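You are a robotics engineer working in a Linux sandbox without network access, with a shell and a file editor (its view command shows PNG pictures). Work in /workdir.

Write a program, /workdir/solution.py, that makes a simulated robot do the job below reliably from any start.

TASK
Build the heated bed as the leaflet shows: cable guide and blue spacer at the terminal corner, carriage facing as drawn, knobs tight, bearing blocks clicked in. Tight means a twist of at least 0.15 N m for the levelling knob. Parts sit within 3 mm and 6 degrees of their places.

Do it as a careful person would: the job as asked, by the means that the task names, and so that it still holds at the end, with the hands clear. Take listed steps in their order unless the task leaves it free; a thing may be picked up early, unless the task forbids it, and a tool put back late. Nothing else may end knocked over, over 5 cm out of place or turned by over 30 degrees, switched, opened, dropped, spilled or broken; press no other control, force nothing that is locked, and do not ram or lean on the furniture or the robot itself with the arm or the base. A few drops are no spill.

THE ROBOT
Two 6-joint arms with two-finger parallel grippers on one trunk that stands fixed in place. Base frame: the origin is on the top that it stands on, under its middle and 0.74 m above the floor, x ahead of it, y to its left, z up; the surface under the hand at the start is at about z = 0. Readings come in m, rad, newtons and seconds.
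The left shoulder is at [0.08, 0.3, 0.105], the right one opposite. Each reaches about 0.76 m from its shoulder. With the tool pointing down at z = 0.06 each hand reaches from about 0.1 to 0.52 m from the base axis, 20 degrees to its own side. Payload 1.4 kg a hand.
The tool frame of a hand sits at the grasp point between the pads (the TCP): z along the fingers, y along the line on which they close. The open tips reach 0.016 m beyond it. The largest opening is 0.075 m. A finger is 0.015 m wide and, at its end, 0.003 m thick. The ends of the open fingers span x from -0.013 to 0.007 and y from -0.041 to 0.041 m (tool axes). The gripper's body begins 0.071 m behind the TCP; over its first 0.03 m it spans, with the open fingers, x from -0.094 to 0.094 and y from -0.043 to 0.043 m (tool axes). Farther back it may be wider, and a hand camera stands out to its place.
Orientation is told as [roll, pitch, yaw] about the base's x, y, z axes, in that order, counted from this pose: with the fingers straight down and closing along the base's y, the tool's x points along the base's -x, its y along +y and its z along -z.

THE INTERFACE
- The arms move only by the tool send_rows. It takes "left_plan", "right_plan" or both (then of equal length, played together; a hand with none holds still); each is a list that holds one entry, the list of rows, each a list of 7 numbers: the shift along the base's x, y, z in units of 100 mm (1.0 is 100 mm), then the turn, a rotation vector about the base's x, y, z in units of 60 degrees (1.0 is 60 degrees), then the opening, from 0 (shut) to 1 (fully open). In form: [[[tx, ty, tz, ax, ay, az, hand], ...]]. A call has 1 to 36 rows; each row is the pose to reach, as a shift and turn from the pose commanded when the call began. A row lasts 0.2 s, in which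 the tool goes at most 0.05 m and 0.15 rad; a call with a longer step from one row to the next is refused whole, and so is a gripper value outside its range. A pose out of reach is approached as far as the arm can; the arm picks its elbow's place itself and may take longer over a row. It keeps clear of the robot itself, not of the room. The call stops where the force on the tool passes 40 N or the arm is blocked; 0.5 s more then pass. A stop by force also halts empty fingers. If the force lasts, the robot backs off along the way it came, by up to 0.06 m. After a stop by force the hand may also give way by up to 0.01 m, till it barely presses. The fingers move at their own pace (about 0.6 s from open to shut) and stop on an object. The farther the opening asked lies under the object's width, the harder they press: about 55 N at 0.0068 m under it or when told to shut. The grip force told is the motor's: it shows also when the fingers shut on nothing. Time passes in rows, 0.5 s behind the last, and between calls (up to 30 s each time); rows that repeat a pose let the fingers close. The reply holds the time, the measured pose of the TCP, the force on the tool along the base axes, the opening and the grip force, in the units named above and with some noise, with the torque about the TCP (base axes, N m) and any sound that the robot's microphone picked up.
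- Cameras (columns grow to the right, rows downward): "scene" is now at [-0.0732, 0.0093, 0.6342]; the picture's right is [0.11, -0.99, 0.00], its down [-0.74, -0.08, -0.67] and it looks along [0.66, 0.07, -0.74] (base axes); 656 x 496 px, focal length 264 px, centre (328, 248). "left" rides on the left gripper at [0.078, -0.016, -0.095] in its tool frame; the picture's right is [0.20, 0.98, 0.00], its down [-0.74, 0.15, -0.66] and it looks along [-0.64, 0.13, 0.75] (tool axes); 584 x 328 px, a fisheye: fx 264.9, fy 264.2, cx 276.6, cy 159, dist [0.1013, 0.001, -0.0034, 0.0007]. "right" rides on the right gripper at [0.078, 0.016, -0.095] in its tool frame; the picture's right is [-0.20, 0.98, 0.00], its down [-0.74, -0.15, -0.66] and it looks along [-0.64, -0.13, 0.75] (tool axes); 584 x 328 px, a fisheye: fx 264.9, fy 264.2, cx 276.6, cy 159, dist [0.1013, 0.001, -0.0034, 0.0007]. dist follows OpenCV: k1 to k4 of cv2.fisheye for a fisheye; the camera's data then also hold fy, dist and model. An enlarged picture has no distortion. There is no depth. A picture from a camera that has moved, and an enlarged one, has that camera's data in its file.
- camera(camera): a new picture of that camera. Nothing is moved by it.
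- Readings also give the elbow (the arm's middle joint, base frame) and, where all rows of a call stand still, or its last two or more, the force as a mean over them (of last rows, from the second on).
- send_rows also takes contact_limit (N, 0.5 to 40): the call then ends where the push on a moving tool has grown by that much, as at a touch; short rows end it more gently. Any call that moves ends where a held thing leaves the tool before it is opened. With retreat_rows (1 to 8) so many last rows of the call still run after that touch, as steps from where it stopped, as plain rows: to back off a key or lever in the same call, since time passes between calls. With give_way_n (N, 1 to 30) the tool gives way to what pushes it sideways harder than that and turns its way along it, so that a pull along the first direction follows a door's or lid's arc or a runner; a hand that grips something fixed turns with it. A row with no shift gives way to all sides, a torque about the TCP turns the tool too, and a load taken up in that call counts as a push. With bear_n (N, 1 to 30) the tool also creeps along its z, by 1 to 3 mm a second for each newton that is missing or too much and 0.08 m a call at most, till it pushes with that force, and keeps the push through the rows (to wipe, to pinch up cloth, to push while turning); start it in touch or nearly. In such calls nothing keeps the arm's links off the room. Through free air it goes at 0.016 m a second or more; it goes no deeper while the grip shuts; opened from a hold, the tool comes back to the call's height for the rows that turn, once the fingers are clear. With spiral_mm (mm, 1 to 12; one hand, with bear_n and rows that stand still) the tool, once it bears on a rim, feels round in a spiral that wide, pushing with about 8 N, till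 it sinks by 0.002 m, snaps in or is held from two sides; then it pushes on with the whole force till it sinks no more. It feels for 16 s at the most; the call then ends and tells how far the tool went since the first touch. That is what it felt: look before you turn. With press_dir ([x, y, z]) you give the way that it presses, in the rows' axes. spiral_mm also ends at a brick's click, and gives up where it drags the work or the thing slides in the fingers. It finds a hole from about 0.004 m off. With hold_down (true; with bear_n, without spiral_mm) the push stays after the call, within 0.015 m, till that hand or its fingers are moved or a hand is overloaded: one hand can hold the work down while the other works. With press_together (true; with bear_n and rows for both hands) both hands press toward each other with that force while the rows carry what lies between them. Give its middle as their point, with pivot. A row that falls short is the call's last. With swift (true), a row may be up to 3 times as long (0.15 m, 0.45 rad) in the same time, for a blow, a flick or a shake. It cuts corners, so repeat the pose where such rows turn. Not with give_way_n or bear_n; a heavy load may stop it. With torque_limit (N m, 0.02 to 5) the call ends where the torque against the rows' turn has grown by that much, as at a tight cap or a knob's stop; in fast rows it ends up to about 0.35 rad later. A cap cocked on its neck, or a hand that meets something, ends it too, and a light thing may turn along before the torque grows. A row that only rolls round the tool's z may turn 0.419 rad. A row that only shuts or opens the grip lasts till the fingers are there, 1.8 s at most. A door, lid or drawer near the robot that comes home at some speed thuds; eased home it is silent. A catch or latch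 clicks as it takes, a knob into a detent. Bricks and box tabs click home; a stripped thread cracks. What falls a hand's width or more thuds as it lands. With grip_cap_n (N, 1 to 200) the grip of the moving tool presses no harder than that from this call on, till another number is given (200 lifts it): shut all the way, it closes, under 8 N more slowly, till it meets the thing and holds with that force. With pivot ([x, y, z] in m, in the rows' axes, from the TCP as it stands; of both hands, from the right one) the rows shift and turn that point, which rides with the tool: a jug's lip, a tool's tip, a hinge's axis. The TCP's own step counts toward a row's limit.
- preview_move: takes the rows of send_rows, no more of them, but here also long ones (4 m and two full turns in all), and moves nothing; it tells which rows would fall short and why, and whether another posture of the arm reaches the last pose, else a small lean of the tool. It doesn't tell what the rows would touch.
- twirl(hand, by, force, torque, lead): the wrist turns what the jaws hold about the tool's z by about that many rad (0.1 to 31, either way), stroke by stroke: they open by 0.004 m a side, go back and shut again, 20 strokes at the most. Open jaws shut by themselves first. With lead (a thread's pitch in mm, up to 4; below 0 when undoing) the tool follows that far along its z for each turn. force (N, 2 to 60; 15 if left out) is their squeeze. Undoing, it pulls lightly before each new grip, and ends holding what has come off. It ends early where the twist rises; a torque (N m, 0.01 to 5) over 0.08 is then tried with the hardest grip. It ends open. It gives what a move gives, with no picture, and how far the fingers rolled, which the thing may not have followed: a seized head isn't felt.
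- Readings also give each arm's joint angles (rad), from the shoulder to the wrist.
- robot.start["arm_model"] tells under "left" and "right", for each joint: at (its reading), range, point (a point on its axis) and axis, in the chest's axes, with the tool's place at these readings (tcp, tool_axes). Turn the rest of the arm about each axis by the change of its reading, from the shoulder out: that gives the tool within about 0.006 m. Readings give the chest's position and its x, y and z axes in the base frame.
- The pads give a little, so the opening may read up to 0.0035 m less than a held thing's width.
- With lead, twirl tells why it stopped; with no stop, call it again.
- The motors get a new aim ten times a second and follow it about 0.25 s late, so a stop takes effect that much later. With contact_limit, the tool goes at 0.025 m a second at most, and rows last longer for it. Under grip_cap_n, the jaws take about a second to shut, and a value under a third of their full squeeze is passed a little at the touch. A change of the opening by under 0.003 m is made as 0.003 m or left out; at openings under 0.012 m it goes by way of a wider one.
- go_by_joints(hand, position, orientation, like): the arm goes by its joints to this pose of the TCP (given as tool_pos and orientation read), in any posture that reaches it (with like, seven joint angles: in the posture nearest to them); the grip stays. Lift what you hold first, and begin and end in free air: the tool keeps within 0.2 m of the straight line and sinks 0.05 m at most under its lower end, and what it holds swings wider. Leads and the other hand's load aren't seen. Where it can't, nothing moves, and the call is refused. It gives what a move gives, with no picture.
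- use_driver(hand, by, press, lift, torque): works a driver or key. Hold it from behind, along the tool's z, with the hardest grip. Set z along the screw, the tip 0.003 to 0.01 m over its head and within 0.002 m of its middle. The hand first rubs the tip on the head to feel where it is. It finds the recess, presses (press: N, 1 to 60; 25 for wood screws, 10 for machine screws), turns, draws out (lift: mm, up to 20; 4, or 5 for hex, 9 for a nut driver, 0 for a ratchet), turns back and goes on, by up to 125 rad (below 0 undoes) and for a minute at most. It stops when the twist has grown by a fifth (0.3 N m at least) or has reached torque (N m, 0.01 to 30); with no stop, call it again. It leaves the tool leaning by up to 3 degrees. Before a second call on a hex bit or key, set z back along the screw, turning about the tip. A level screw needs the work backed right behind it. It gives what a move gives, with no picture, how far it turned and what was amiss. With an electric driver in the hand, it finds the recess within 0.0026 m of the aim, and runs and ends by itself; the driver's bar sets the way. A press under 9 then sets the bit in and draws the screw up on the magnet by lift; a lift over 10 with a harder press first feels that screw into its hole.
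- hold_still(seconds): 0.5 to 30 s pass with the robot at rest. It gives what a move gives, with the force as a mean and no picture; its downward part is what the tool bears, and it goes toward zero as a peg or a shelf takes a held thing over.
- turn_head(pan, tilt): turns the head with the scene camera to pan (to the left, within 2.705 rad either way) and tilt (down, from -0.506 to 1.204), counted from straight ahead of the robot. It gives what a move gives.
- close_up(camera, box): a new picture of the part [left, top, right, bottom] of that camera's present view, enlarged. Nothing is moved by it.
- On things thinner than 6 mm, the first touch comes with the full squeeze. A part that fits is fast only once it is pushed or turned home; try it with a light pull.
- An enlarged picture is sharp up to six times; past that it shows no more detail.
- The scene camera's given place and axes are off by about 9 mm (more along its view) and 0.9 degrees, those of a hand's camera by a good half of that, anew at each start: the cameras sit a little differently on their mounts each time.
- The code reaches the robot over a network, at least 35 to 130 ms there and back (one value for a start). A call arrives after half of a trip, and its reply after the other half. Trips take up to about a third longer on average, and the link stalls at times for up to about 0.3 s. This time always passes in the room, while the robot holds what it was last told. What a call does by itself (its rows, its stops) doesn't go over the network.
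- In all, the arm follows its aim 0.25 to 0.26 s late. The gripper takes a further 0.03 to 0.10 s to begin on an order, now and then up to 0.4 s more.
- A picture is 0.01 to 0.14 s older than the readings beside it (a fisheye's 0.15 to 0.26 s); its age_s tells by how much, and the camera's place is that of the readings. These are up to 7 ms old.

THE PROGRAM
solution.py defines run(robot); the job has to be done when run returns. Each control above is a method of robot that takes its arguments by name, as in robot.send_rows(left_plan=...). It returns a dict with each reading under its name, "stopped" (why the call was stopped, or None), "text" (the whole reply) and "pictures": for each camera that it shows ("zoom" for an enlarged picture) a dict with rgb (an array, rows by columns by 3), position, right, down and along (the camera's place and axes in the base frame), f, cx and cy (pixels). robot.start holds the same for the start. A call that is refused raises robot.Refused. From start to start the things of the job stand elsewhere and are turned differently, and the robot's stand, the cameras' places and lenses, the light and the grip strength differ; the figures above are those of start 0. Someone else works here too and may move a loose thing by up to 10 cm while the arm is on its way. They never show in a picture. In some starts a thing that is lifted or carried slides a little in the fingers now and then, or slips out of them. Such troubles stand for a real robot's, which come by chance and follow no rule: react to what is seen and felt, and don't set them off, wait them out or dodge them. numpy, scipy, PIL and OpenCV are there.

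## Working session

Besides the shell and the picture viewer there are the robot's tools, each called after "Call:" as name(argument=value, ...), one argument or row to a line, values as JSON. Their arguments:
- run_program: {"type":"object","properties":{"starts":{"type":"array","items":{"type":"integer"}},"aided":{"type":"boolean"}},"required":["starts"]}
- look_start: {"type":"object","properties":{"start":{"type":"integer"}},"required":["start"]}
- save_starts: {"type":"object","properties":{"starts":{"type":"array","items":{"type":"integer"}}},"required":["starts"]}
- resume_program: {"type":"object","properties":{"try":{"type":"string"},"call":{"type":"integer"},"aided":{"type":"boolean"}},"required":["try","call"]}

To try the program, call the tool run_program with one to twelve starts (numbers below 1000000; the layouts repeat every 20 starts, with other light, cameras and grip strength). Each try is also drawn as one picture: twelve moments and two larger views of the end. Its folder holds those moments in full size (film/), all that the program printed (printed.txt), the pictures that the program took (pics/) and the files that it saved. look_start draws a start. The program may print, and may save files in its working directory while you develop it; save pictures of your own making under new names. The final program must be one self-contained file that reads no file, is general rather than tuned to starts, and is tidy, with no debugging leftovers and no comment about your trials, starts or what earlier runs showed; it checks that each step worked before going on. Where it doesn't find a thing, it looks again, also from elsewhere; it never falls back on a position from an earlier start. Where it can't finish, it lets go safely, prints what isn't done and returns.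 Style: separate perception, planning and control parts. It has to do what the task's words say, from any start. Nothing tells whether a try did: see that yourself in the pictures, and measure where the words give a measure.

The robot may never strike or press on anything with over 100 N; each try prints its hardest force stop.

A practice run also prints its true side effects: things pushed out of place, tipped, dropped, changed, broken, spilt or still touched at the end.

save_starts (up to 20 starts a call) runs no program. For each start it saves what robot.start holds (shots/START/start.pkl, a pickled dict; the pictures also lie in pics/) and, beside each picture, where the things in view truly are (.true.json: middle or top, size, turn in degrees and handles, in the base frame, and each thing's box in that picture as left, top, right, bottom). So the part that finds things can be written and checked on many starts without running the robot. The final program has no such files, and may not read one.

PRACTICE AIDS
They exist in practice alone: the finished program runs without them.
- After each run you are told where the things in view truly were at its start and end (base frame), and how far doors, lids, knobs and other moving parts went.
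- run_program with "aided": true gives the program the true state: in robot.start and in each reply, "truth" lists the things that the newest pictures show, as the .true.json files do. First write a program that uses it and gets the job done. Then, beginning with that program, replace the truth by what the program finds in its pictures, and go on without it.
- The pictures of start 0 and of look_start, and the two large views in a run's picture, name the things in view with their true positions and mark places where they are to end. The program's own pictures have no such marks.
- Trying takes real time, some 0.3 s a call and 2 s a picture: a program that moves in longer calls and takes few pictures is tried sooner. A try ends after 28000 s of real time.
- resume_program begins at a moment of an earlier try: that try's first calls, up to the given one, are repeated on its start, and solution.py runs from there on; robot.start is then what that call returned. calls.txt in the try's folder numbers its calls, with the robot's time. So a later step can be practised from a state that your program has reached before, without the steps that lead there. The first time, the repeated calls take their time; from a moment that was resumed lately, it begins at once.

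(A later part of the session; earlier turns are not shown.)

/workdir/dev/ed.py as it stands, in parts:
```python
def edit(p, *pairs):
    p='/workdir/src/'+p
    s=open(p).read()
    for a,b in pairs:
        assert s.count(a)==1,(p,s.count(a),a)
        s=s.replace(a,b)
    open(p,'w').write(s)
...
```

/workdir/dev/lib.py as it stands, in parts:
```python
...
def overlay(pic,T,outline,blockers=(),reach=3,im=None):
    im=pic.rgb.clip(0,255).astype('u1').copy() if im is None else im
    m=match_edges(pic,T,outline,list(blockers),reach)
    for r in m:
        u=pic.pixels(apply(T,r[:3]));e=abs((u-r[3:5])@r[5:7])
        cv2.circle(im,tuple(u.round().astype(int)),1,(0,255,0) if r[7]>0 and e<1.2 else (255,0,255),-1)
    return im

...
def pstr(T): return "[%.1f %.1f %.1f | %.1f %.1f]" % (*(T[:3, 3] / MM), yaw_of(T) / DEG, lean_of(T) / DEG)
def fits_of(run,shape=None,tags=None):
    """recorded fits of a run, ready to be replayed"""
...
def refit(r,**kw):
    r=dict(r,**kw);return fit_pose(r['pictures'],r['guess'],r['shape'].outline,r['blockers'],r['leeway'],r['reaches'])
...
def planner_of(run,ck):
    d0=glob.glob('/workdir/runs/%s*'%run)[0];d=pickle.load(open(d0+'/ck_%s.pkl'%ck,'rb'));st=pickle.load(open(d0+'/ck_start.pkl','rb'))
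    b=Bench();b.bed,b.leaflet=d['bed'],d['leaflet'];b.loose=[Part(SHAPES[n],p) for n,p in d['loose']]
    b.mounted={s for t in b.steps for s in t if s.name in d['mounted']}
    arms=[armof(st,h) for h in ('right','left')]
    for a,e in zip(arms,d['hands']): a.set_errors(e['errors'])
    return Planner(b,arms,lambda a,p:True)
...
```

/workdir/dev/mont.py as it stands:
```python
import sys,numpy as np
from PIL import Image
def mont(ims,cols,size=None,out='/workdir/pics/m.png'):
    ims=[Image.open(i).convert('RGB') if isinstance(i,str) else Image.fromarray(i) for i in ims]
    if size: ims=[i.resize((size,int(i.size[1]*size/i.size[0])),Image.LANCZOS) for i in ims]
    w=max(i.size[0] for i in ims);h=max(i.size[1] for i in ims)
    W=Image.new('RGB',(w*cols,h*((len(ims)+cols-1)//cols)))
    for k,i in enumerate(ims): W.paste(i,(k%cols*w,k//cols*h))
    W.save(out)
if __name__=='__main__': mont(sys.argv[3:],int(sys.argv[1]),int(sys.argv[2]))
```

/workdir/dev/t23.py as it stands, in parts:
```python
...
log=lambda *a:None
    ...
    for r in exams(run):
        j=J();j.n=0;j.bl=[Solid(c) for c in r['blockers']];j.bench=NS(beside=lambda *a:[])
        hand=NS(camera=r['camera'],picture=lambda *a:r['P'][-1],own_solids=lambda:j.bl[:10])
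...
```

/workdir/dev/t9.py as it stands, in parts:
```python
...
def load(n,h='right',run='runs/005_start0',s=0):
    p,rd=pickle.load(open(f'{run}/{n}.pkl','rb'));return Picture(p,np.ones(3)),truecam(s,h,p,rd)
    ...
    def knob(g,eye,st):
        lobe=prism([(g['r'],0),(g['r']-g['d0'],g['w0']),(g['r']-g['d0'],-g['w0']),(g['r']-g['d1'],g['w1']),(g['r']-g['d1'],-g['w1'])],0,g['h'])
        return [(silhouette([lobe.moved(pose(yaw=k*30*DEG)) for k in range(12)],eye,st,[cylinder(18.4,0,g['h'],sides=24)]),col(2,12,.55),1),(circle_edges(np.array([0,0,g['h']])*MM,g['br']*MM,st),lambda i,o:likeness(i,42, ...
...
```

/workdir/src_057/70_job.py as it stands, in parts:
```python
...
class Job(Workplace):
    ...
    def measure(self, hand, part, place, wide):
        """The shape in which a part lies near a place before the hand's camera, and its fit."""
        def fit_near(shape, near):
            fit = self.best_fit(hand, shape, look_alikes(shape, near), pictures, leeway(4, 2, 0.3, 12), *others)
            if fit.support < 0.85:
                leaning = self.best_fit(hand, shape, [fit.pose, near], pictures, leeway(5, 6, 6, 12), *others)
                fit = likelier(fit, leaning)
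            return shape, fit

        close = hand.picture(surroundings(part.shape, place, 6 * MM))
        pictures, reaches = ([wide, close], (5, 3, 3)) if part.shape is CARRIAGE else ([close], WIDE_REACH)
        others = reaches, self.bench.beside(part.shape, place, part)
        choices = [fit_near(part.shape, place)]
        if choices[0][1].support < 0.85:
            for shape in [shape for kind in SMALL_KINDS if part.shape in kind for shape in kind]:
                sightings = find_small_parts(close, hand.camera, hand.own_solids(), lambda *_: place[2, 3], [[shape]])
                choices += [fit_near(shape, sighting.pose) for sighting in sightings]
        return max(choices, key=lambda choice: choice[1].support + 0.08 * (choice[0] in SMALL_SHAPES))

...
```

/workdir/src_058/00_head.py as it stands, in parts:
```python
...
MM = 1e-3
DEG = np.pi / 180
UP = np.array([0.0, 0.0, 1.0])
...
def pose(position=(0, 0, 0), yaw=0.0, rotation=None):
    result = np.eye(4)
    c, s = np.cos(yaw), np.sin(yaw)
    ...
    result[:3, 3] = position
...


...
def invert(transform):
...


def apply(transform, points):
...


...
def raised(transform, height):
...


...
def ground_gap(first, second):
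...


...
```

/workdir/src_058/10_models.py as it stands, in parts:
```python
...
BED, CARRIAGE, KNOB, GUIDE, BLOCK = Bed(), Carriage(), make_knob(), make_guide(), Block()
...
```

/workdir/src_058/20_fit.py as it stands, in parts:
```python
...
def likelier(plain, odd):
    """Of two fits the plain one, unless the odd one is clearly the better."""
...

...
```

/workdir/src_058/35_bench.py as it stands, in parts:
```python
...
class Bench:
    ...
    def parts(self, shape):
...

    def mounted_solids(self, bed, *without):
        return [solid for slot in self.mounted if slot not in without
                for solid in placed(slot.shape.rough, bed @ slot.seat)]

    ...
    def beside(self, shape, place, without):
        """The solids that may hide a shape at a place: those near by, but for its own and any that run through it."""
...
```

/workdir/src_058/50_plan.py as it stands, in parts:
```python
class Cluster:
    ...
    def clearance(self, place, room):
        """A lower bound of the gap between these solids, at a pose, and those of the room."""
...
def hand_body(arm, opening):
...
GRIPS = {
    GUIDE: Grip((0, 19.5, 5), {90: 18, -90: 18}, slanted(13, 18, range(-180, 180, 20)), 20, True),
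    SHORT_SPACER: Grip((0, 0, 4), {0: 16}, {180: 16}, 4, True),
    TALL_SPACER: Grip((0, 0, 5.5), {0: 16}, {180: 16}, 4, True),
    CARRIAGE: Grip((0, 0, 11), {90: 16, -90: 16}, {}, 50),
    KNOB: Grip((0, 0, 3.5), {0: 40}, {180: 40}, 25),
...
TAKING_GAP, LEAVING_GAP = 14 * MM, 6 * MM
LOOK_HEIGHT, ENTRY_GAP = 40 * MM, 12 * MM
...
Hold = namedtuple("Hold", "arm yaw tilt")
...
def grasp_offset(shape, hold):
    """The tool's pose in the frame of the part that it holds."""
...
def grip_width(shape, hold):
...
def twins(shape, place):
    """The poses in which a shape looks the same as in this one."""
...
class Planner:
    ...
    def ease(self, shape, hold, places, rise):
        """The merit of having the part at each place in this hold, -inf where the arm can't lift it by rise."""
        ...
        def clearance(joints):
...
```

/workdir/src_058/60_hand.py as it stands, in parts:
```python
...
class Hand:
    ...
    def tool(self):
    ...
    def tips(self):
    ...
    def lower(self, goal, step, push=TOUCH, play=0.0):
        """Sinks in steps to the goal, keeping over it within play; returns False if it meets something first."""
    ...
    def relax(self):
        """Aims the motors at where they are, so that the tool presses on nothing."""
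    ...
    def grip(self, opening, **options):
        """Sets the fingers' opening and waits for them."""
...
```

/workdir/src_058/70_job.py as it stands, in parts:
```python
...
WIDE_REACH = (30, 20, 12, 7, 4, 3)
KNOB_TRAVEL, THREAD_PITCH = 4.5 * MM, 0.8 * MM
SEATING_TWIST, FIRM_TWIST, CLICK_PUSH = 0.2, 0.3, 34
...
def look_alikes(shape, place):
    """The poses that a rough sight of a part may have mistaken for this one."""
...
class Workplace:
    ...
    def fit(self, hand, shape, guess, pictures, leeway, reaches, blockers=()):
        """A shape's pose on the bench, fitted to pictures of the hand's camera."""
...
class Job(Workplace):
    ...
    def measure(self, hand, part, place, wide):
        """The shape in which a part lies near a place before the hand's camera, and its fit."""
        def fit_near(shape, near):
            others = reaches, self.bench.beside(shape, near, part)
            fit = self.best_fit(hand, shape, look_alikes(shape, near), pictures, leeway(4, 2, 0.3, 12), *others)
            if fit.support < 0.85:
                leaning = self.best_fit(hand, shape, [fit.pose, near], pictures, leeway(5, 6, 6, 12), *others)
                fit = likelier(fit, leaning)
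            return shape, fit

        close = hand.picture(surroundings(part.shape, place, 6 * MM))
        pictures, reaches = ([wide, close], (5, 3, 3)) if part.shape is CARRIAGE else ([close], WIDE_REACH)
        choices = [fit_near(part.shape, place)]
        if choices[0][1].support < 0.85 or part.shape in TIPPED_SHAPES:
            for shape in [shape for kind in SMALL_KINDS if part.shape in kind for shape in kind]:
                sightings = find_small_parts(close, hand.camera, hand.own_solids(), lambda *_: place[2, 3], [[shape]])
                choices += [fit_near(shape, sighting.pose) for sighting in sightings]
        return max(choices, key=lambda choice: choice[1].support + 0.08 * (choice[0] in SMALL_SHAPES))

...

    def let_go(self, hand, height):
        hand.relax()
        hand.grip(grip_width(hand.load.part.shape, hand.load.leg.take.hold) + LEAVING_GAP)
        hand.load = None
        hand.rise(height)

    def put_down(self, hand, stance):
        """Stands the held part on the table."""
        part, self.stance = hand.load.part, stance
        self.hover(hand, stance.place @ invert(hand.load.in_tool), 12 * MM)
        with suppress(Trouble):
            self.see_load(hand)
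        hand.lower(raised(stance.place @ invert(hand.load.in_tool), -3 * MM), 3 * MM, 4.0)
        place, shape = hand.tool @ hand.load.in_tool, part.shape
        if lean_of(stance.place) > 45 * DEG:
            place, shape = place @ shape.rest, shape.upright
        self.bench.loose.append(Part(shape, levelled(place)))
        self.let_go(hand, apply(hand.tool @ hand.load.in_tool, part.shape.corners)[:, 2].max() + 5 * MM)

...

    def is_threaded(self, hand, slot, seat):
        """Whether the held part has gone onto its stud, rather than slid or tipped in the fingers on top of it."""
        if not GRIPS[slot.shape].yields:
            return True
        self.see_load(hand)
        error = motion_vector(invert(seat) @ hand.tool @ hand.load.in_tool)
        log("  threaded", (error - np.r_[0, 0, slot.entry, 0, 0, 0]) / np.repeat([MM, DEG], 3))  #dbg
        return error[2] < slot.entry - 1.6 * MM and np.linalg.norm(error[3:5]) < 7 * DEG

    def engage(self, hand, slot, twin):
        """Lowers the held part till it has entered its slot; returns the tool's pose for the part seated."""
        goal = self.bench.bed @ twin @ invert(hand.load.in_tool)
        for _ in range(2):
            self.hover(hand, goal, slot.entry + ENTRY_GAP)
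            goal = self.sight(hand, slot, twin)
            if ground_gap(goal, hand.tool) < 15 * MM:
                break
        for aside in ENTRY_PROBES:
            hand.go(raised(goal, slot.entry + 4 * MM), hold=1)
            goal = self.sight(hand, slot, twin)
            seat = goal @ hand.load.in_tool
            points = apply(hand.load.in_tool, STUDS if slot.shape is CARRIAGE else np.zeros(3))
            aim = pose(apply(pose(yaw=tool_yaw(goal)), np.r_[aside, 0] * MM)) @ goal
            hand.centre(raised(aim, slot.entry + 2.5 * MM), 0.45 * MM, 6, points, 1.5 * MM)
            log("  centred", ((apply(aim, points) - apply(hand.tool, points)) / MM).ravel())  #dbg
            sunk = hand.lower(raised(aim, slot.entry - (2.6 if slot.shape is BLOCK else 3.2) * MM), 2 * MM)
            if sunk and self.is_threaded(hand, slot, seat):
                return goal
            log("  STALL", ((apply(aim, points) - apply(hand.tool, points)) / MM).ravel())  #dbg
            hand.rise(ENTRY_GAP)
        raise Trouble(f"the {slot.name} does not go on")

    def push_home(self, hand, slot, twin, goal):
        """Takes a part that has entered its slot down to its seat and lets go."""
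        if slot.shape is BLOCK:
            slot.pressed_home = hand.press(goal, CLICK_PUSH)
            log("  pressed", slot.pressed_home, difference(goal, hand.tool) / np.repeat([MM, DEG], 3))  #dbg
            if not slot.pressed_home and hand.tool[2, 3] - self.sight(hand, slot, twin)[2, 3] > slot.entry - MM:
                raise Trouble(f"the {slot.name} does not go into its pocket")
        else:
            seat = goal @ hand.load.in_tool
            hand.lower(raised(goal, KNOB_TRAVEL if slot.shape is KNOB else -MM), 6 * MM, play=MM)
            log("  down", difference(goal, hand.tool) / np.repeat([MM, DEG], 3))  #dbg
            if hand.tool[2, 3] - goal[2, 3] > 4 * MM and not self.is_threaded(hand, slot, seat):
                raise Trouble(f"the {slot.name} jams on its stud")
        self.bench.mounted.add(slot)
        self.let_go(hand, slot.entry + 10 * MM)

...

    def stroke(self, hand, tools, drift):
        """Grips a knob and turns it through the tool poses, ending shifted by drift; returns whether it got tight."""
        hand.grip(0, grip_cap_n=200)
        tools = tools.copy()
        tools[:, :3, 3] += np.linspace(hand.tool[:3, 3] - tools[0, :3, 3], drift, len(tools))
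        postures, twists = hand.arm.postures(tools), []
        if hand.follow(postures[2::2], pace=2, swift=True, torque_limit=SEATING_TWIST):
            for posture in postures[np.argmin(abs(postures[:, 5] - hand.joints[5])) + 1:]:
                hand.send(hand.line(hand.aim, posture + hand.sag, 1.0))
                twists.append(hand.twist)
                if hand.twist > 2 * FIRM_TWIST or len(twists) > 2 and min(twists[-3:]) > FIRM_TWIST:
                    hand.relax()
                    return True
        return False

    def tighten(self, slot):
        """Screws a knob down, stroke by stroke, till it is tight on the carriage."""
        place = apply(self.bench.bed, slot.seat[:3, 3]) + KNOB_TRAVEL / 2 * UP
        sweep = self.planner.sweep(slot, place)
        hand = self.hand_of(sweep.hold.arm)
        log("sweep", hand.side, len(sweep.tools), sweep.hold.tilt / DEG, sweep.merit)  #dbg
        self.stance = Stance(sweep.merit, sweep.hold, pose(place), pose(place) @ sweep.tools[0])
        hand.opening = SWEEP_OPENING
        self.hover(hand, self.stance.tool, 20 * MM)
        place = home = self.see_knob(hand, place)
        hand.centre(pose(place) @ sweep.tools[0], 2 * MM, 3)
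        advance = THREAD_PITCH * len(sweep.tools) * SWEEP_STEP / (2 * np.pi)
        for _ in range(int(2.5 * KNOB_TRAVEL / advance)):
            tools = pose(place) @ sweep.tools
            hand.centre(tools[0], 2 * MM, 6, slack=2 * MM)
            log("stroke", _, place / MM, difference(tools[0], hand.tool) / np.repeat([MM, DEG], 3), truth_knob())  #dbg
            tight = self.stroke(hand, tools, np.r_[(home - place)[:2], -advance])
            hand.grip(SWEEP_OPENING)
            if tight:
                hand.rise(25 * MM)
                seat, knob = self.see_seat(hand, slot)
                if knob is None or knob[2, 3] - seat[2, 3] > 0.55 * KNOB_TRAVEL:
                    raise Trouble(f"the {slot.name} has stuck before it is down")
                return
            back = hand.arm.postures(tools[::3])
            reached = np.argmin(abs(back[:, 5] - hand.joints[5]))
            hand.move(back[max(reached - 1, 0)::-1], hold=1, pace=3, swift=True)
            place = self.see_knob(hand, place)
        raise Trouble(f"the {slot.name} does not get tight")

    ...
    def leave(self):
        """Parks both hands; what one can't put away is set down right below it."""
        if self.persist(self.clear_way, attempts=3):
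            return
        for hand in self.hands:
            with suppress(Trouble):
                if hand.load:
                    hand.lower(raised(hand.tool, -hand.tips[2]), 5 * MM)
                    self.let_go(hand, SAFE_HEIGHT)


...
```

View /workdir/pics/m.png

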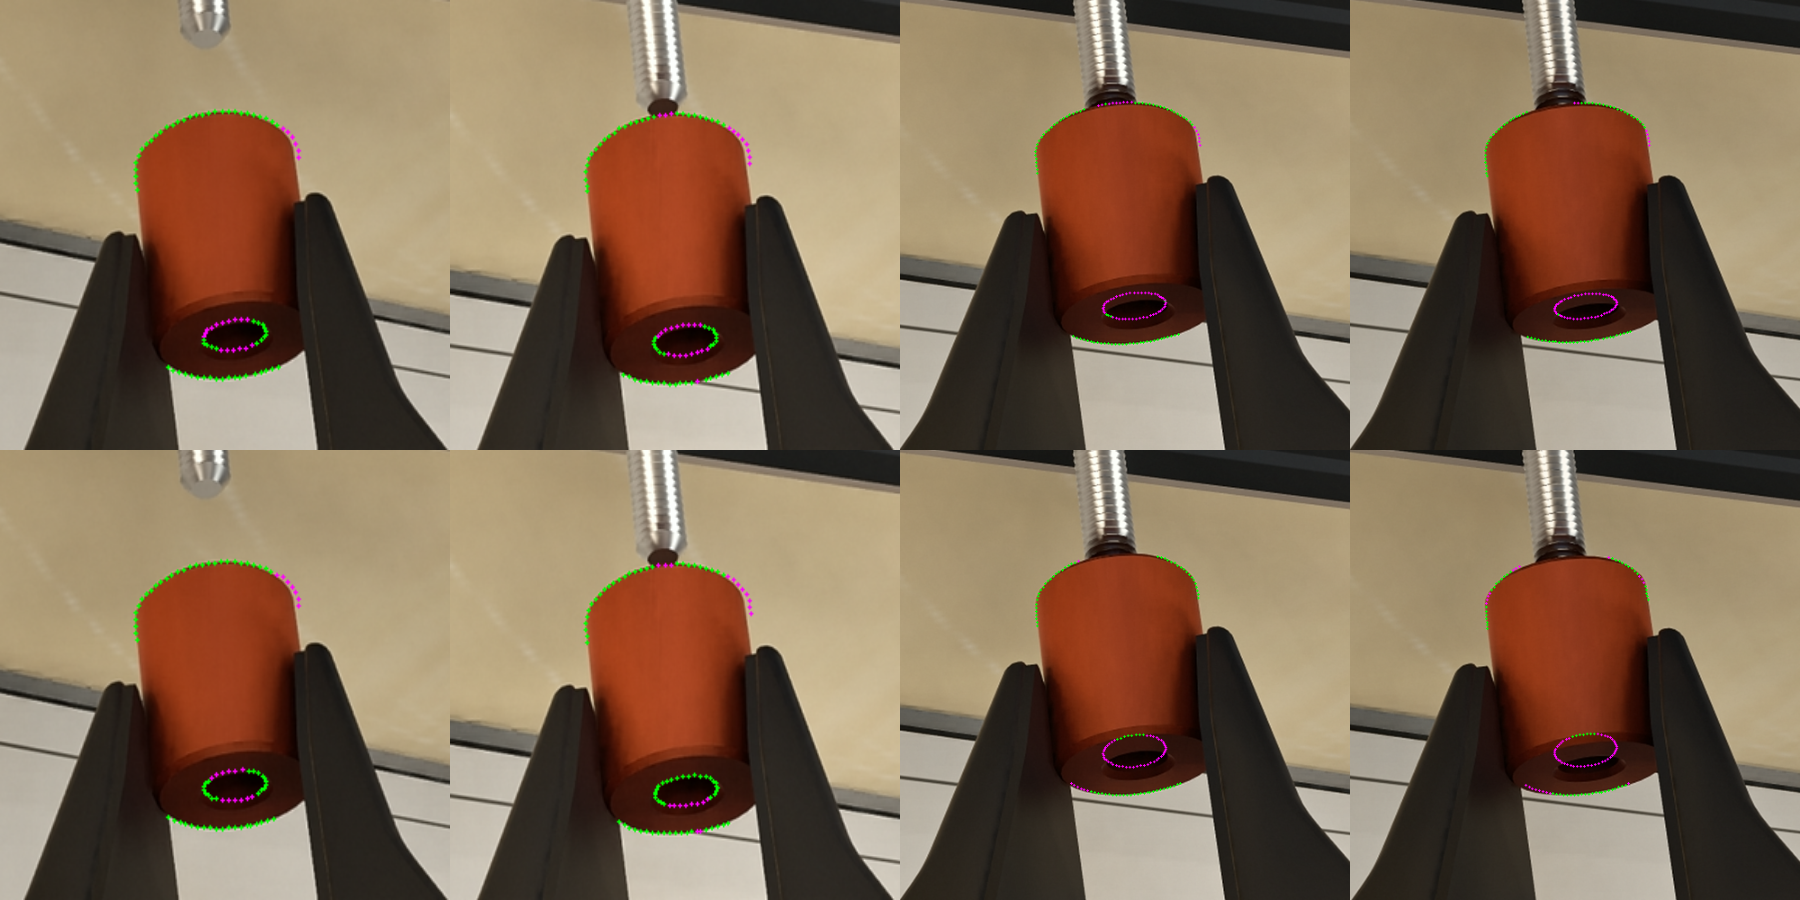

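```bash
cd /workdir; cat > /tmp/e2.py <<'EOF'
from ed import *
edit('35_bench.py',
("""    def mounted_solids(self, bed, *without):
""","""    def is_mounted(self, shape, place):
        \"\"\"Whether a part seen at a place is one that sits in a slot.\"\"\"
        return any(ground_gap(place @ pose(shape.centre), self.bed @ slot.seat @ pose(slot.shape.centre))
                   < 0.7 * shape.radius for slot in self.mounted if slot.shape is shape.upright)

    def mounted_solids(self, bed, *without):
"""))
edit('70_job.py',
("""            others = reaches, self.bench.beside(shape, near, part)
""",""),
("""                fit = likelier(fit, leaning)
            return shape, fit
""","""                fit = likelier(fit, leaning)
            share = 0 if self.bench.is_mounted(shape, fit.pose) else min(1, fit.count / 60)
            return shape, fit._replace(support=share * fit.support)
"""),
("""        choices = [fit_near(part.shape, place)]
""","""        others = reaches, self.bench.beside(part.shape, place, part)
        choices = [fit_near(part.shape, place)]
"""),
("""    def let_go(self, hand, height):
        hand.relax()
""","""    def let_go(self, hand, height):
"""),
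("""        place, shape = hand.tool @ hand.load.in_tool, part.shape
        if lean_of""","""        hand.relax()
        place, shape = hand.tool @ hand.load.in_tool, part.shape
        if lean_of"""),
("""                    hand.lower(raised(hand.tool, -hand.tips[2]), 5 * MM)
""","""                    hand.lower(raised(hand.tool, -hand.tips[2]), 5 * MM)
                    hand.relax()
"""),
("""    def is_threaded(self, hand, slot, seat):
        \"\"\"Whether the held part has gone onto its stud, rather than slid or tipped in the fingers on top of it.\"\"\"
""","""    def is_threaded(self, hand, slot, seat, depth):
        \"\"\"Whether the held part is so far down its stud, rather than slid or tipped in the fingers on top of it.\"\"\"
"""),
("error[2] < slot.entry - 1.6 * MM and","error[2] < slot.entry - depth and"),
("""        goal = self.bench.bed @ twin @ invert(hand.load.in_tool)
        for _ in range(2):
""","""        goal = self.bench.bed @ twin @ invert(hand.load.in_tool)
        depths = np.array([2.6] if slot.shape is BLOCK else [3.2, 7] if GRIPS[slot.shape].yields else [3.2]) * MM
        for _ in range(2):
"""),
("""            sunk = hand.lower(raised(aim, slot.entry - (2.6 if slot.shape is BLOCK else 3.2) * MM), 2 * MM)
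            if sunk and self.is_threaded(hand, slot, seat):
                return goal
""","""            if all(hand.lower(raised(aim, slot.entry - depth), 2 * MM) and self.is_threaded(hand, slot, seat, depth / 2)
                   for depth in depths):
                return goal
"""),
("""            if hand.tool[2, 3] - goal[2, 3] > 4 * MM and not self.is_threaded(hand, slot, seat):
                raise""","""            hand.relax()
            height = hand.tool[2, 3] - goal[2, 3]
            if height > slot.entry - MM or height > 4 * MM and not self.is_threaded(hand, slot, seat, 3 * MM):
                raise"""),
("""    def stroke(self, hand, tools, drift):
        \"\"\"Grips a knob and turns it through the tool poses, ending shifted by drift; returns whether it got tight.\"\"\"
        hand.grip(0, grip_cap_n=200)
        tools = tools.copy()
        tools[:, :3, 3] += np.linspace(hand.tool[:3, 3] - tools[0, :3, 3], drift, len(tools))
""","""    def stroke(self, hand, tools, drift, sink):
        \"\"\"Grips a knob and turns it through the tool poses; returns whether it got tight.

        The hand ends shifted by drift, and all the way it aims too low by sink, so as to bear on the knob.
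        \"\"\"
        hand.grip(0, grip_cap_n=200)
        start, tools = hand.tool[:3, 3] - tools[0, :3, 3], raised(tools, -sink)
        tools[:, :3, 3] += np.linspace(start, drift + start * UP, len(tools))
"""),
("""        for _ in range(int(2.5 * KNOB_TRAVEL / advance)):""","""        for count in range(int(2.5 * KNOB_TRAVEL / advance)):"""),
("""log("stroke", _, place""","""log("stroke", count, place"""),
("""np.r_[(home - place)[:2], -advance])""","""np.r_[(home - place)[:2], -advance], THREADING_SINK * (count < 2))"""),
("""KNOB_TRAVEL, THREAD_PITCH = 4.5 * MM, 0.8 * MM""","""KNOB_TRAVEL, THREAD_PITCH, THREADING_SINK = 4.5 * MM, 0.8 * MM, 3 * MM"""),
)
EOF
cd dev; PYTHONPATH=$PYTHONPATH:. python3 /tmp/e2.py; cd ..; grep -n "def raised" -A6 src/00_head.py; grep -n "let_go" src/*.py dev/*.py; cd dev; sed -i 's/j.bench=NS(beside=lambda \*a:\[\])/j.bench=NS(beside=lambda *a:[],is_mounted=lambda *a:False)/' t23.py; timeout 500 python3 t23.py 058_start212 058_start219 058_start229 056_start205
```

```text
84:def raised(transform, height):
85-    return pose(height * UP) @ transform
86-
87-
88-def yaw_of(transform):
89-    return np.arctan2(transform[1, 0], transform[0, 0])
90-
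src/70_job.py:391:    def let_go(self, hand, height):
src/70_job.py:408:        self.let_go(hand, apply(hand.tool @ hand.load.in_tool, part.shape.corners)[:, 2].max() + 5 * MM)
src/70_job.py:474:        self.let_go(hand, slot.entry + 10 * MM)
src/70_job.py:678:                    self.let_go(hand, SAFE_HEIGHT)
058_start229 551 bearing block -> t6 bearing block [517.8 -115.9 0.0 | 90.0 0.0] [513.2 -118.5 -0.4 | -1.1 0.6] 1.00  26
058_start229 578 bearing block -> t6 bearing block [518.9 -119.1 -0.0 | 90.0 0.0] [514.1 -118.4 -0.3 | -1.5 0.2] 1.00  26
058_start229 607 bearing block -> t6 bearing block [161.5 -147.9 0.0 | 120.0 0.0] [162.4 -149.1 1.6 | 30.9 0.6] 1.00  26
74 [0.74 0.79 0.9  0.95]
```

```bash
cd /workdir; grep -n "^leg bearing\|TROUBLE\|held bearing" runs/058_start229/log.txt | cut -c1-160; echo; grep -n "^leg bearing\|TROUBLE\|held bearing" runs/058_start249/log.txt | cut -c1-160
```

```text
1509:leg bearing block 1 right 0 15.00 [504.1 -233.3 0.0 | 165.0 0.0] relay [235.0 -50.0 0.0 | 30.0 0.0] 0.79 0.80
1527:CHECKPOINT held bearing block 1 calls 1225 time 1373.20 real 1843
1544:leg bearing block 1 left 90 8.00 [235.7 -49.7 0.0 | 30.0 0.0]  [401.4 101.0 25.0 | -84.0 0.0] 0.94 0.08
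1565:CHECKPOINT held bearing block 1 calls 1257 time 1409.00 real 1874
1607:leg bearing block 2 right 0 28.00 [475.1 -406.9 0.0 | 135.0 0.0]  [355.2 95.0 25.0 | 95.8 0.0] 0.43 -0.55
1618:leg bearing block 2 right 0 28.00 [473.2 -405.4 -0.0 | 114.1 0.0]  [355.2 95.0 25.0 | 95.8 0.0] 0.35 -0.55
1635:CHECKPOINT held bearing block 2 calls 1306 time 1456.80 real 1927
1670:leg bearing block 3 right 56 50.00 [623.9 -139.0 0.0 | 0.0 0.0] relay [460.0 -125.0 0.0 | -60.0 0.0] -2.02 -1.62
1689:CHECKPOINT held bearing block 3 calls 1349 time 1508.70 real 1996
1702:leg bearing block 3 right 90 22.00 [462.0 -125.2 0.0 | -60.0 0.0]  [386.2 27.2 25.0 | -83.9 0.0] 0.65 -0.18
1706:TROUBLE install the bearing block is not seen where it was 
1712:leg bearing block 3 right 90 22.00 [516.7 -115.8 -0.0 | 120.0 0.0]  [386.2 27.2 25.0 | -83.9 0.0] 0.41 -0.18
1745:leg bearing block 3 right 0 28.00 [513.2 -118.5 -0.0 | -1.1 0.0] relay [160.0 -150.0 0.0 | 30.0 0.0] 0.46 0.45
1783:CHECKPOINT held bearing block 3 calls 1387 time 1572.10 real 2068
1800:leg bearing block 3 left 0 -35.00 [161.6 -147.9 0.0 | 30.2 0.0] relay [160.0 -150.0 12.8 | -90.0 80.0] -0.49 -0.22
1840:CHECKPOINT held bearing block 3 calls 1419 time 1608.10 real 2102
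1855:leg bearing block 3 left 90 15.00 [161.0 -134.9 0.0 | -0.0 0.0]  [386.2 27.2 25.0 | -83.9 0.0] 0.82 -0.04
1873:CHECKPOINT held bearing block 3 calls 1447 time 1632.40 real 2125

695:TROUBLE install the orange spacer 1 does not go on 
1908:leg bearing block 1 right 0 15.00 [492.9 -244.3 0.0 | 165.0 0.0] relay [210.0 -50.0 0.0 | 30.0 0.0] 0.79 0.79
1925:CHECKPOINT held bearing block 1 calls 1574 time 1648.00 real 2185
1942:leg bearing block 1 left 90 8.00 [210.4 -50.0 0.0 | 30.0 0.0]  [396.0 86.8 25.0 | -83.9 0.0] 0.93 0.08
1961:CHECKPOINT held bearing block 1 calls 1604 time 1681.50 real 2214
2006:leg bearing block 2 right 90 28.00 [462.9 -413.8 0.0 | 120.0 0.0]  [348.5 80.5 25.0 | -84.0 0.0] 0.36 -0.55
2026:CHECKPOINT held bearing block 2 calls 1658 time 1727.40 real 2271
2077:leg bearing block 3 right 49 50.00 [608.3 -148.0 -0.0 | 0.0 0.0] relay [485.0 -150.0 0.0 | -60.0 0.0] -1.70 -1.63
2099:CHECKPOINT held bearing block 3 calls 1720 time 1791.90 real 2351
2118:leg bearing block 3 right 90 22.00 [486.2 -149.8 0.0 | -60.0 0.0]  [380.1 14.2 25.0 | -84.3 0.0] 0.64 -0.18
2128:leg bearing block 3 right 90 22.00 [490.2 -150.1 -0.0 | 79.9 0.0]  [380.1 14.2 25.0 | -84.3 0.0] 0.60 -0.18
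2171:CHECKPOINT held bearing block 3 calls 1757 time 1827.80 real 2385
```

```bash
cd /workdir; sed -n 1672,1712p runs/058_start229/log.txt | cut -c1-190; cd runs/058_start229; f=$(sed -n 1672,1745p log.txt | grep -o "d[0-9][0-9][0-9]" | sort -u | tr '\n' ' '); echo $f
```

```text
   .1336 t1499.8 r n2 lag[-0.4 -1.2  1.3 -0.9 -0.4  0.3] at[ 622.4 -144.5   71.9] y55.9 F[ 3.5  1.2 -0.5] w50.0/0 Tz-0.05   
  parts d536 [('be', '[621.8 -138.3 -0.0 | 15.0 0.0]')]
  fit bearing block ['d537'] [621.8 -138.3 -0.0 | 15.0 0.0] -> [619.6 -140.5 1.6 | 4.9 0.5] 0.89 159 [0.07 0.07 0.04]
  fit bearing block ['d538'] [621.8 -138.3 -0.0 | 45.0 0.0] -> [613.1 -147.3 7.2 | 59.5 0.3] 0.46 74 [0.2  0.13 0.07]
  fit bearing block ['d539'] [621.8 -138.3 -0.0 | 75.0 0.0] -> [619.6 -140.4 0.5 | 73.7 0.3] 0.50 84 [0.1  0.06 0.1 ]
  fit bearing block ['d540'] [621.8 -138.3 -0.0 | 105.0 0.0] -> [620.3 -139.8 -0.5 | 76.2 0.3] 0.48 79 [0.1  0.07 0.11]
  fit bearing block ['d541'] [621.8 -138.3 -0.0 | 135.0 0.0] -> [616.3 -141.1 2.3 | 147.6 0.3] 0.04 7 [0.1  0.42 0.15]
  fit bearing block ['d542'] [621.8 -138.3 -0.0 | 165.0 0.0] -> [619.6 -140.5 1.6 | -175.2 0.5] 0.90 159 [0.06 0.07 0.04]
   .1340 t1501.4 r n1 lag[-0.2  0.8 -0.1  0.7 -0.5  0.3] at[ 618.1 -148.6   52.7] y60.6 F[-1.2  0.   0.9] w50.0/0 Tz-0.10   
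   .1341 t1502.2 r n1 lag[ 0.3  0.6 -0.4  0.7  0.4  0.5] at[ 616.8 -149.2   49.3] y60.7 F[-6.4 -0.6 -1.5] w50.0/0 Tz-0.01   
   .1342 t1503.0 r n1 lag[ 0.2 -1.   0.4  0.1  0.3  0.7] at[ 617.8 -146.4   48.6] y60.5 F[ 2.8 -1.  -0.4] w50.0/0 Tz0.07   
   .1343 t1503.8 r n1 lag[ 0.2  0.9 -0.1  0.2 -0.4  0.2] at[ 616.2 -145.5   39.8] y60.7 F[ 5.1 -0.5  0.9] w50.0/0 Tz-0.02   
   .1344 t1504.7 r n1 lag[ 0.2  0.6  0.9 -0.7  0.3  0.4] at[ 616.9 -146.    30.8] y60.9 F[ 0.3 -1.2  1.7] w50.0/0 Tz0.01   
  fit bearing block ['d543'] [619.6 -140.5 1.6 | 4.8 0.0] -> [619.4 -140.2 1.4 | 4.5 0.5] 0.88 201 [0.08 0.08 0.03]
   .1347 t1507.0 r n1 lag[0.2 0.5 0.4 0.3 0.3 0.7] at[ 618.7 -145.7   29. ] y61.0 F[3.3 0.4 1.9] w21.3/32 Tz-0.02 {'grip_cap_n': 40}  
   .1348 t1507.8 r n1 lag[ 0.2 -1.8 -0.6  0.4  0.4  0.7] at[ 615.9 -146.    37.6] y61.1 F[-6.9  0.4 -4.2] w21.3/32 Tz0.00   
   .1349 t1508.7 r n1 lag[ 0.1 -1.7 -0.4  0.2  0.3  0.8] at[ 618.5 -145.6   46.9] y61.1 F[ 0.3  0.  -2.1] w21.3/32 Tz0.03   
CHECKPOINT held bearing block 3 calls 1349 time 1508.70 real 1996
   .1350 t1513.2 r n16 lag[ 0.2  0.3  0.1 -0.4  0.3  1.1] at[ 454.3 -127.9   50.8] y-3.8 F[-1.9 -1.3  0.1] w21.3/32 Tz-0.04   
   .1351 t1514.2 r n2 lag[ 0.1  0.   1.  -1.3  0.2  1. ] at[ 456.  -126.7   38.9] y-3.8 F[0.1 0.3 1.5] w21.0/32 Tz0.00   
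  fit bearing block ['d544'] [461.1 -127.3 11.3 | -60.3 0.5] -> [462.5 -129.8 10.6 | -69.5 0.4] 0.11 19 [0.55 1.   0.14]
  fit bearing block ['d545'] [461.1 -127.3 11.3 | -60.3 0.5] -> [457.8 -131.9 11.6 | -67.7 13.6] 0.42 76 [0.17 0.52 0.06]
  fit bearing block ['d546'] [461.1 -127.3 7.3 | -60.3 0.5] -> [461.1 -127.3 7.3 | -60.3 0.5] 0.00 0 [3. 3. 3.]
  fit bearing block ['d547'] [461.1 -127.3 14.3 | -60.3 0.5] -> [454.5 -132.1 12.4 | -64.6 13.4] 0.44 81 [0.18 0.43 0.05]
  in tool [18.0 0.1 21.6 | -112.6 129.4] -> [21.5 -5.2 16.4 | -101.5 116.6] [ 0.9  -8.14  1.07 -8.75  9.84 -3.36]
   .1354 t1515.6 r n2 lag[ 0.1 -0.8  1.2 -2.   0.5  0.5] at[ 457.1 -117.9   40. ] y-0.6 F[ 5.   2.3 -1.7] w21.0/32 Tz0.12   
   .1355 t1516.4 r n1 lag[ 0.3  0.6  1.1 -1.6  0.8  1.6] at[ 456.9 -118.2   40.6] y-0.6 F[-1.1 -1.7  8.2] w21.0/32 Tz0.23   
   .1356 t1517.4 r n1 lag[-0.4 -0.4  0.3 -0.5 -0.2  0.9] at[ 457.5 -116.9   41.9] y-0.5 F[0.6 0.1 2.4] w21.0/32 Tz0.06   
   .1357 t1518.4 r n1 lag[-0.3 -0.4  0.3 -0.5 -0.1  0.8] at[ 457.4 -116.9   42. ] y-0.5 F[ 1.2 -0.4  0.5] w42.0/0 Tz0.05   
   .1358 t1519.5 r n2 lag[-0.4 -1.1 -0.5  0.8 -0.4  0.8] at[ 458.3 -116.    89.5] y-0.5 F[-1.9 -2.4 -2.9] w42.0/0 Tz0.04   
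leg bearing block 3 right 90 22.00 [462.0 -125.2 0.0 | -60.0 0.0]  [386.2 27.2 25.0 | -83.9 0.0] 0.65 -0.18
   .1359 t1523.6 r n9 lag[-0.3  0.7 -0.8  0.8 -0.5  0.2] at[ 457.9 -129.1   82.9] y29.6 F[-8.5 -3.1 -2. ] w36.0/0 Tz-0.09   
   .1360 t1524.6 r n2 lag[ 0.2  0.4  0.9 -0.7  0.3  0.4] at[ 459.6 -128.6   69.3] y29.8 F[0.4 0.4 1.4] w36.0/0 Tz0.01   
  parts d548 [('be', '[514.9 -115.9 -0.0 | 120.0 0.0]')]
TROUBLE install the bearing block is not seen where it was 
CHECKPOINT trouble 1362 calls 1362 time 1524.60 real 2013
   .1363 t1525.8 r n1 lag[-0.1 -0.3  0.3 -0.2 -0.   0.7] at[ 459.7 -128.5   69.2] y29.8 F[-1.9 -1.2 -1.3] w36.0/0 Tz-0.03   
   .1364 t1526.8 r n1 lag[-0.1 -0.3  0.2  0.1 -0.   0.7] at[ 459.9 -128.5   69. ] y29.8 F[-0.2  0.   0.2] w42.0/0 Tz0.01   
   .1365 t1527.6 r n1 lag[-0.1 -0.9 -0.6  0.5 -0.1  0.7] at[ 458.8 -128.9   73. ] y29.8 F[ 1.1  0.2 -1.7] w42.0/0 Tz0.01   
  parts d549 [('be', '[516.7 -115.8 -0.0 | 120.0 0.0]')]
leg bearing block 3 right 90 22.00 [516.7 -115.8 -0.0 | 120.0 0.0]  [386.2 27.2 25.0 | -83.9 0.0] 0.41 -0.18
d536 d537 d538 d539 d540 d541 d542 d543 d544 d545 d546 d547 d548 d549 d550 d551 d552 d553 d554 d555 d556 d557 d558 d559 d560 d561 d562 d563 d564 d565 d566 d567 d568 d569 d570 d571 d572 d573 d574 d575 d576
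```

```bash
cd /workdir/dev; cat > t30.py <<'EOF'
from lib import *
ims=[]
for r in fits_of('058_start229',tags=[543,545]):
    g0=r['camera']@r['guess']
    fs=[refit(r,guess=invert(r['camera'])@g) for g in (look_alikes(BLOCK,g0) if r['tag']==545 else [g0])]
    for f in fs: print(r['tag'],pstr(r['camera']@f.pose),'%.2f'%f.support,f.count,pstr(invert(r['tool'])@r['camera']@f.pose))
    f=max(fs,key=lambda f:f.support)
    ims.append(cv2.resize(overlay(r['pictures'][-1],f.pose,r['shape'].outline,r['blockers']),(560,560)))
from PIL import Image
ims.append(cv2.resize(np.array(Image.open(glob.glob('../runs/058_start229/d548*')[0])),(560,560)))
Image.fromarray(np.hstack(ims)).save('../pics/m.png')
EOF
python3 t30.py
```

```text
543 [619.5 -140.2 1.4 | 4.6 0.6] 0.88 200 [19.0 0.0 24.5 | -113.2 129.6]
545 [457.8 -131.9 11.6 | -67.7 13.6] 0.42 76 [20.0 -4.8 19.4 | -99.5 116.5]
545 [459.9 -126.9 13.7 | -31.0 3.4] 0.29 49 [17.3 0.4 19.5 | -139.9 126.8]
545 [462.2 -131.1 12.7 | -5.7 3.9] 0.43 67 [16.4 -3.7 22.1 | -177.0 127.5]
545 [462.3 -125.3 13.6 | 22.5 9.6] 0.28 49 [15.9 2.2 21.3 | 144.3 127.7]
545 [467.1 -127.9 14.6 | 73.6 3.3] 0.67 68 [12.0 -0.2 24.4 | 99.0 133.0]
545 [476.3 -127.5 12.0 | 84.1 3.4] 0.97 95 [8.1 0.8 33.2 | 94.1 131.2]
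```

View /workdir/pics/m.png

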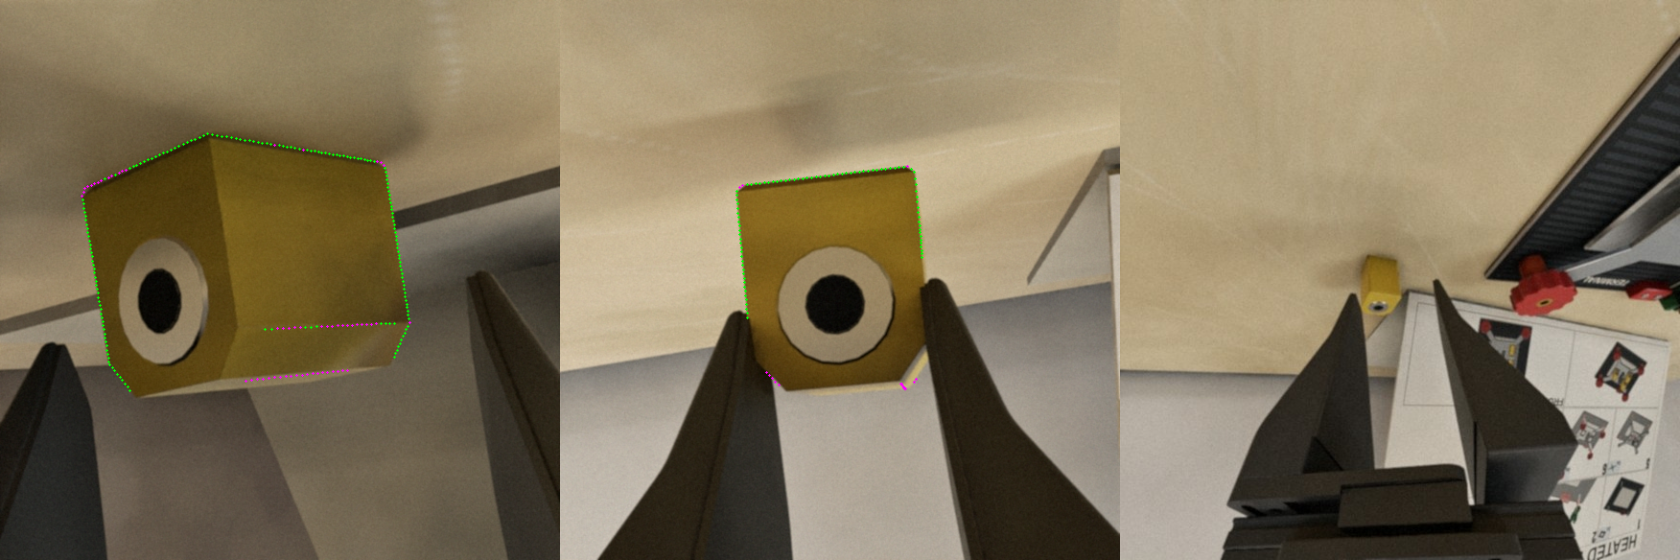

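```bash
cd /workdir/dev; grep -n "LEAFLET\b" ../src/10_models.py; sed -n '/^def fingers/,/^TURRET/p' ../src/10_models.py; cat > t31.py <<'EOF'
from lib import *
for run,ck in (('058_start229','bearing_block_2'),('058_start249','bearing_block_2'),('056_start209','knob_4')):
    P=planner_of(run,ck);b=P.bench
    part=max(b.parts(BLOCK),key=lambda p:p.pose[0,3])
    print(run,'leaflet',pstr(b.leaflet),'block',pstr(part.pose))
    if run.endswith('229'): part.pose=pose([.6195,-.1403,0],4.7*DEG)
    if run.endswith('249'): part.pose=pose([.6075,-.149,0],5*DEG)
    room=P.room(part,near=part.pose[:3,3]);arm=P.arms[0]
    for yaw in (0,7,14,21,28,35,-7,-14):
        out=[]
        for t in (28,35,42,50):
            h=Hold(arm,yaw,t*DEG);pl=twins(BLOCK,part.pose);m=P.ease(BLOCK,h,pl,LOOK_HEIGHT/2);k=m.argmax();tool=pl[k]@grasp_offset(BLOCK,h)
            bd=hand_body(arm,grip_width(BLOCK,h)+TAKING_GAP);bt=bd.corners[bd.corners[:,2]<0]
            out.append('t%d m%.2f c%.1f c8 %.1f tab%.1f'%(t,m[k],bd.clearance(tool,room)/MM,hand_body(arm,grip_width(BLOCK,h)+8*MM).clearance(tool,room)/MM,apply(tool,bt)[:,2].min()/MM))
        print('  ',yaw,' | '.join(out))
EOF
python3 t31.py
```

```text
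231:LEAFLET = Solid(np.array([(x, y, z) for x, z in ((0, 0), (193, 0), (135, 265)) for y in (-210, 210)]) * MM)
def fingers(width):
    """The solids of the fingers and their slides in the tool's frame, for an opening."""
    sides = [pose([0, side * width / 2, 0], rotation=np.diag([1, side, 1])) for side in (-1, 1)]
    return [solid.moved(side) for side in sides for solid in FINGER]


# An arm's turret and the camera's mast.  Close to them, the robot's own guard has the last word.
TURRET = [cylinder(48, 40, 200, sides=12), cylinder(40, 0, 40, sides=12), box(-37, 37, -101, 101, 0, 6)]
058_start229 leaflet [552.0 128.0 0.0 | -6.0 0.0] block [623.9 -139.0 0.0 | 0.0 0.0]
   0 t28 m-inf c-11.5 c8 -8.6 tab42.6 | t35 m-0.35 c-9.1 c8 -6.1 tab40.1 | t42 m0.08 c-6.5 c8 -3.5 tab24.4 | t50 m-0.07 c-3.4 c8 -0.5 tab6.1
   7 t28 m-inf c-18.8 c8 -15.9 tab45.1 | t35 m-1.91 c-15.0 c8 -12.1 tab42.6 | t42 m-1.46 c-11.0 c8 -8.1 tab26.9 | t50 m-1.55 c-6.2 c8 -3.3 tab8.6
   14 t28 m-inf c-24.0 c8 -21.3 tab45.1 | t35 m-1.93 c-18.8 c8 -16.1 tab42.6 | t42 m-1.48 c-13.3 c8 -10.5 tab26.9 | t50 m-1.57 c-6.7 c8 -4.0 tab8.6
   21 t28 m-inf c-27.8 c8 -25.3 tab45.1 | t35 m-inf c-21.2 c8 -18.7 tab42.6 | t42 m-1.53 c-14.3 c8 -11.7 tab26.9 | t50 m-1.59 c-6.0 c8 -3.5 tab8.6
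   28 t28 m-inf c-30.1 c8 -27.8 tab45.1 | t35 m-inf c-22.3 c8 -20.0 tab42.6 | t42 m-1.63 c-14.0 c8 -11.7 tab26.9 | t50 m-1.61 c-3.9 c8 -1.9 tab8.6
   35 t28 m-inf c-30.5 c8 -28.9 tab45.1 | t35 m-inf c-19.8 c8 -19.9 tab42.6 | t42 m-1.76 c-9.4 c8 -10.5 tab26.9 | t50 m-1.63 c1.9 c8 0.7 tab8.6
   -7 t28 m-inf c-7.1 c8 -4.1 tab45.1 | t35 m-inf c-6.3 c8 -3.3 tab42.6 | t42 m-1.61 c-5.5 c8 -2.5 tab26.9 | t50 m-1.59 c-4.5 c8 -1.5 tab8.6
   -14 t28 m-inf c-7.0 c8 -4.0 tab45.1 | t35 m-inf c-7.1 c8 -4.3 tab42.6 | t42 m-1.75 c-7.5 c8 -4.6 tab26.9 | t50 m-1.61 c-7.7 c8 -4.8 tab8.6
058_start249 leaflet [540.0 116.0 0.0 | -4.0 0.0] block [608.3 -148.0 -0.0 | 0.0 0.0]
   0 t28 m-inf c-10.3 c8 -7.4 tab42.6 | t35 m-0.34 c-8.2 c8 -5.3 tab40.2 | t42 m0.09 c-6.0 c8 -3.1 tab25.0 | t50 m-0.06 c-3.5 c8 -0.5 tab6.7
   7 t28 m-inf c-17.7 c8 -14.8 tab45.1 | t35 m-1.91 c-14.3 c8 -11.4 tab42.7 | t42 m-1.46 c-10.6 c8 -7.7 tab27.5 | t50 m-1.55 c-6.3 c8 -3.4 tab9.2
   14 t28 m-inf c-23.2 c8 -20.4 tab45.1 | t35 m-1.93 c-18.3 c8 -15.6 tab42.7 | t42 m-1.48 c-13.1 c8 -10.4 tab27.5 | t50 m-1.57 c-7.0 c8 -4.3 tab9.2
   21 t28 m-inf c-27.3 c8 -24.7 tab45.1 | t35 m-inf c-21.0 c8 -18.4 tab42.7 | t42 m-1.53 c-14.4 c8 -11.8 tab27.5 | t50 m-1.59 c-3.3 c8 -4.0 tab9.2
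   28 t28 m-inf c-29.9 c8 -27.5 tab45.1 | t35 m-inf c-21.3 c8 -20.0 tab42.7 | t42 m-1.63 c-9.8 c8 -11.3 tab27.5 | t50 m-1.61 c-0.1 c8 1.4 tab9.2
   35 t28 m-inf c-26.9 c8 -26.2 tab45.1 | t35 m-inf c-16.9 c8 -16.0 tab42.7 | t42 m-1.77 c-6.4 c8 -6.8 tab27.5 | t50 m-1.63 c4.5 c8 4.1 tab9.2
   -7 t28 m-inf c-5.6 c8 -2.6 tab45.1 | t35 m-inf c-5.2 c8 -2.2 tab42.7 | t42 m-1.61 c-4.7 c8 -1.7 tab27.5 | t50 m-1.58 c-4.1 c8 -1.2 tab9.2
   -14 t28 m-inf c-7.9 c8 -5.0 tab45.1 | t35 m-inf c-8.2 c8 -5.4 tab42.7 | t42 m-1.75 c-8.6 c8 -5.8 tab27.5 | t50 m-1.61 c-9.0 c8 -6.0 tab9.2
056_start209 leaflet [548.0 124.0 0.0 | -6.0 0.0] block [611.1 -149.4 0.0 | 0.0 0.0]
   0 t28 m-inf c-2.2 c8 0.8 tab42.6 | t35 m-0.36 c-0.8 c8 2.2 tab40.2 | t42 m0.06 c0.7 c8 3.7 tab24.8 | t50 m-0.08 c2.4 c8 5.4 tab6.5
   7 t28 m-inf c-9.8 c8 -6.9 tab45.1 | t35 m-1.89 c-7.0 c8 -4.0 tab42.7 | t42 m-1.45 c-4.0 c8 -1.1 tab27.3 | t50 m-1.56 c-0.5 c8 2.5 tab9.0
   14 t28 m-inf c-15.7 c8 -12.9 tab45.1 | t35 m-1.85 c-11.4 c8 -8.6 tab42.7 | t42 m-1.42 c-6.9 c8 -4.1 tab27.3 | t50 m-1.55 c-1.5 c8 1.3 tab9.0
   21 t28 m-inf c-20.3 c8 -17.6 tab45.1 | t35 m-1.89 c-14.6 c8 -11.9 tab42.7 | t42 m-1.45 c-8.6 c8 -5.9 tab27.3 | t50 m-1.57 c-1.5 c8 1.2 tab9.0
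   28 t28 m-inf c-23.4 c8 -20.9 tab45.1 | t35 m-1.97 c-16.4 c8 -13.9 tab42.7 | t42 m-1.52 c-9.0 c8 -6.5 tab27.3 | t50 m-1.59 c-0.2 c8 2.3 tab9.0
   35 t28 m-inf c-25.1 c8 -22.8 tab45.1 | t35 m-inf c-16.9 c8 -14.6 tab42.7 | t42 m-1.63 c-8.2 c8 -5.9 tab27.3 | t50 m-1.61 c-9.4 c8 -9.4 tab9.0
   -7 t28 m-inf c1.3 c8 4.2 tab45.1 | t35 m-inf c1.2 c8 4.2 tab42.7 | t42 m-1.66 c1.1 c8 4.1 tab27.3 | t50 m-1.60 c1.0 c8 4.0 tab9.0
   -14 t28 m-inf c-4.8 c8 -2.2 tab45.1 | t35 m-inf c-5.5 c8 -2.9 tab42.7 | t42 m-1.83 c-5.9 c8 -3.4 tab27.3 | t50 m-1.62 c-6.7 c8 -4.0 tab9.0
```

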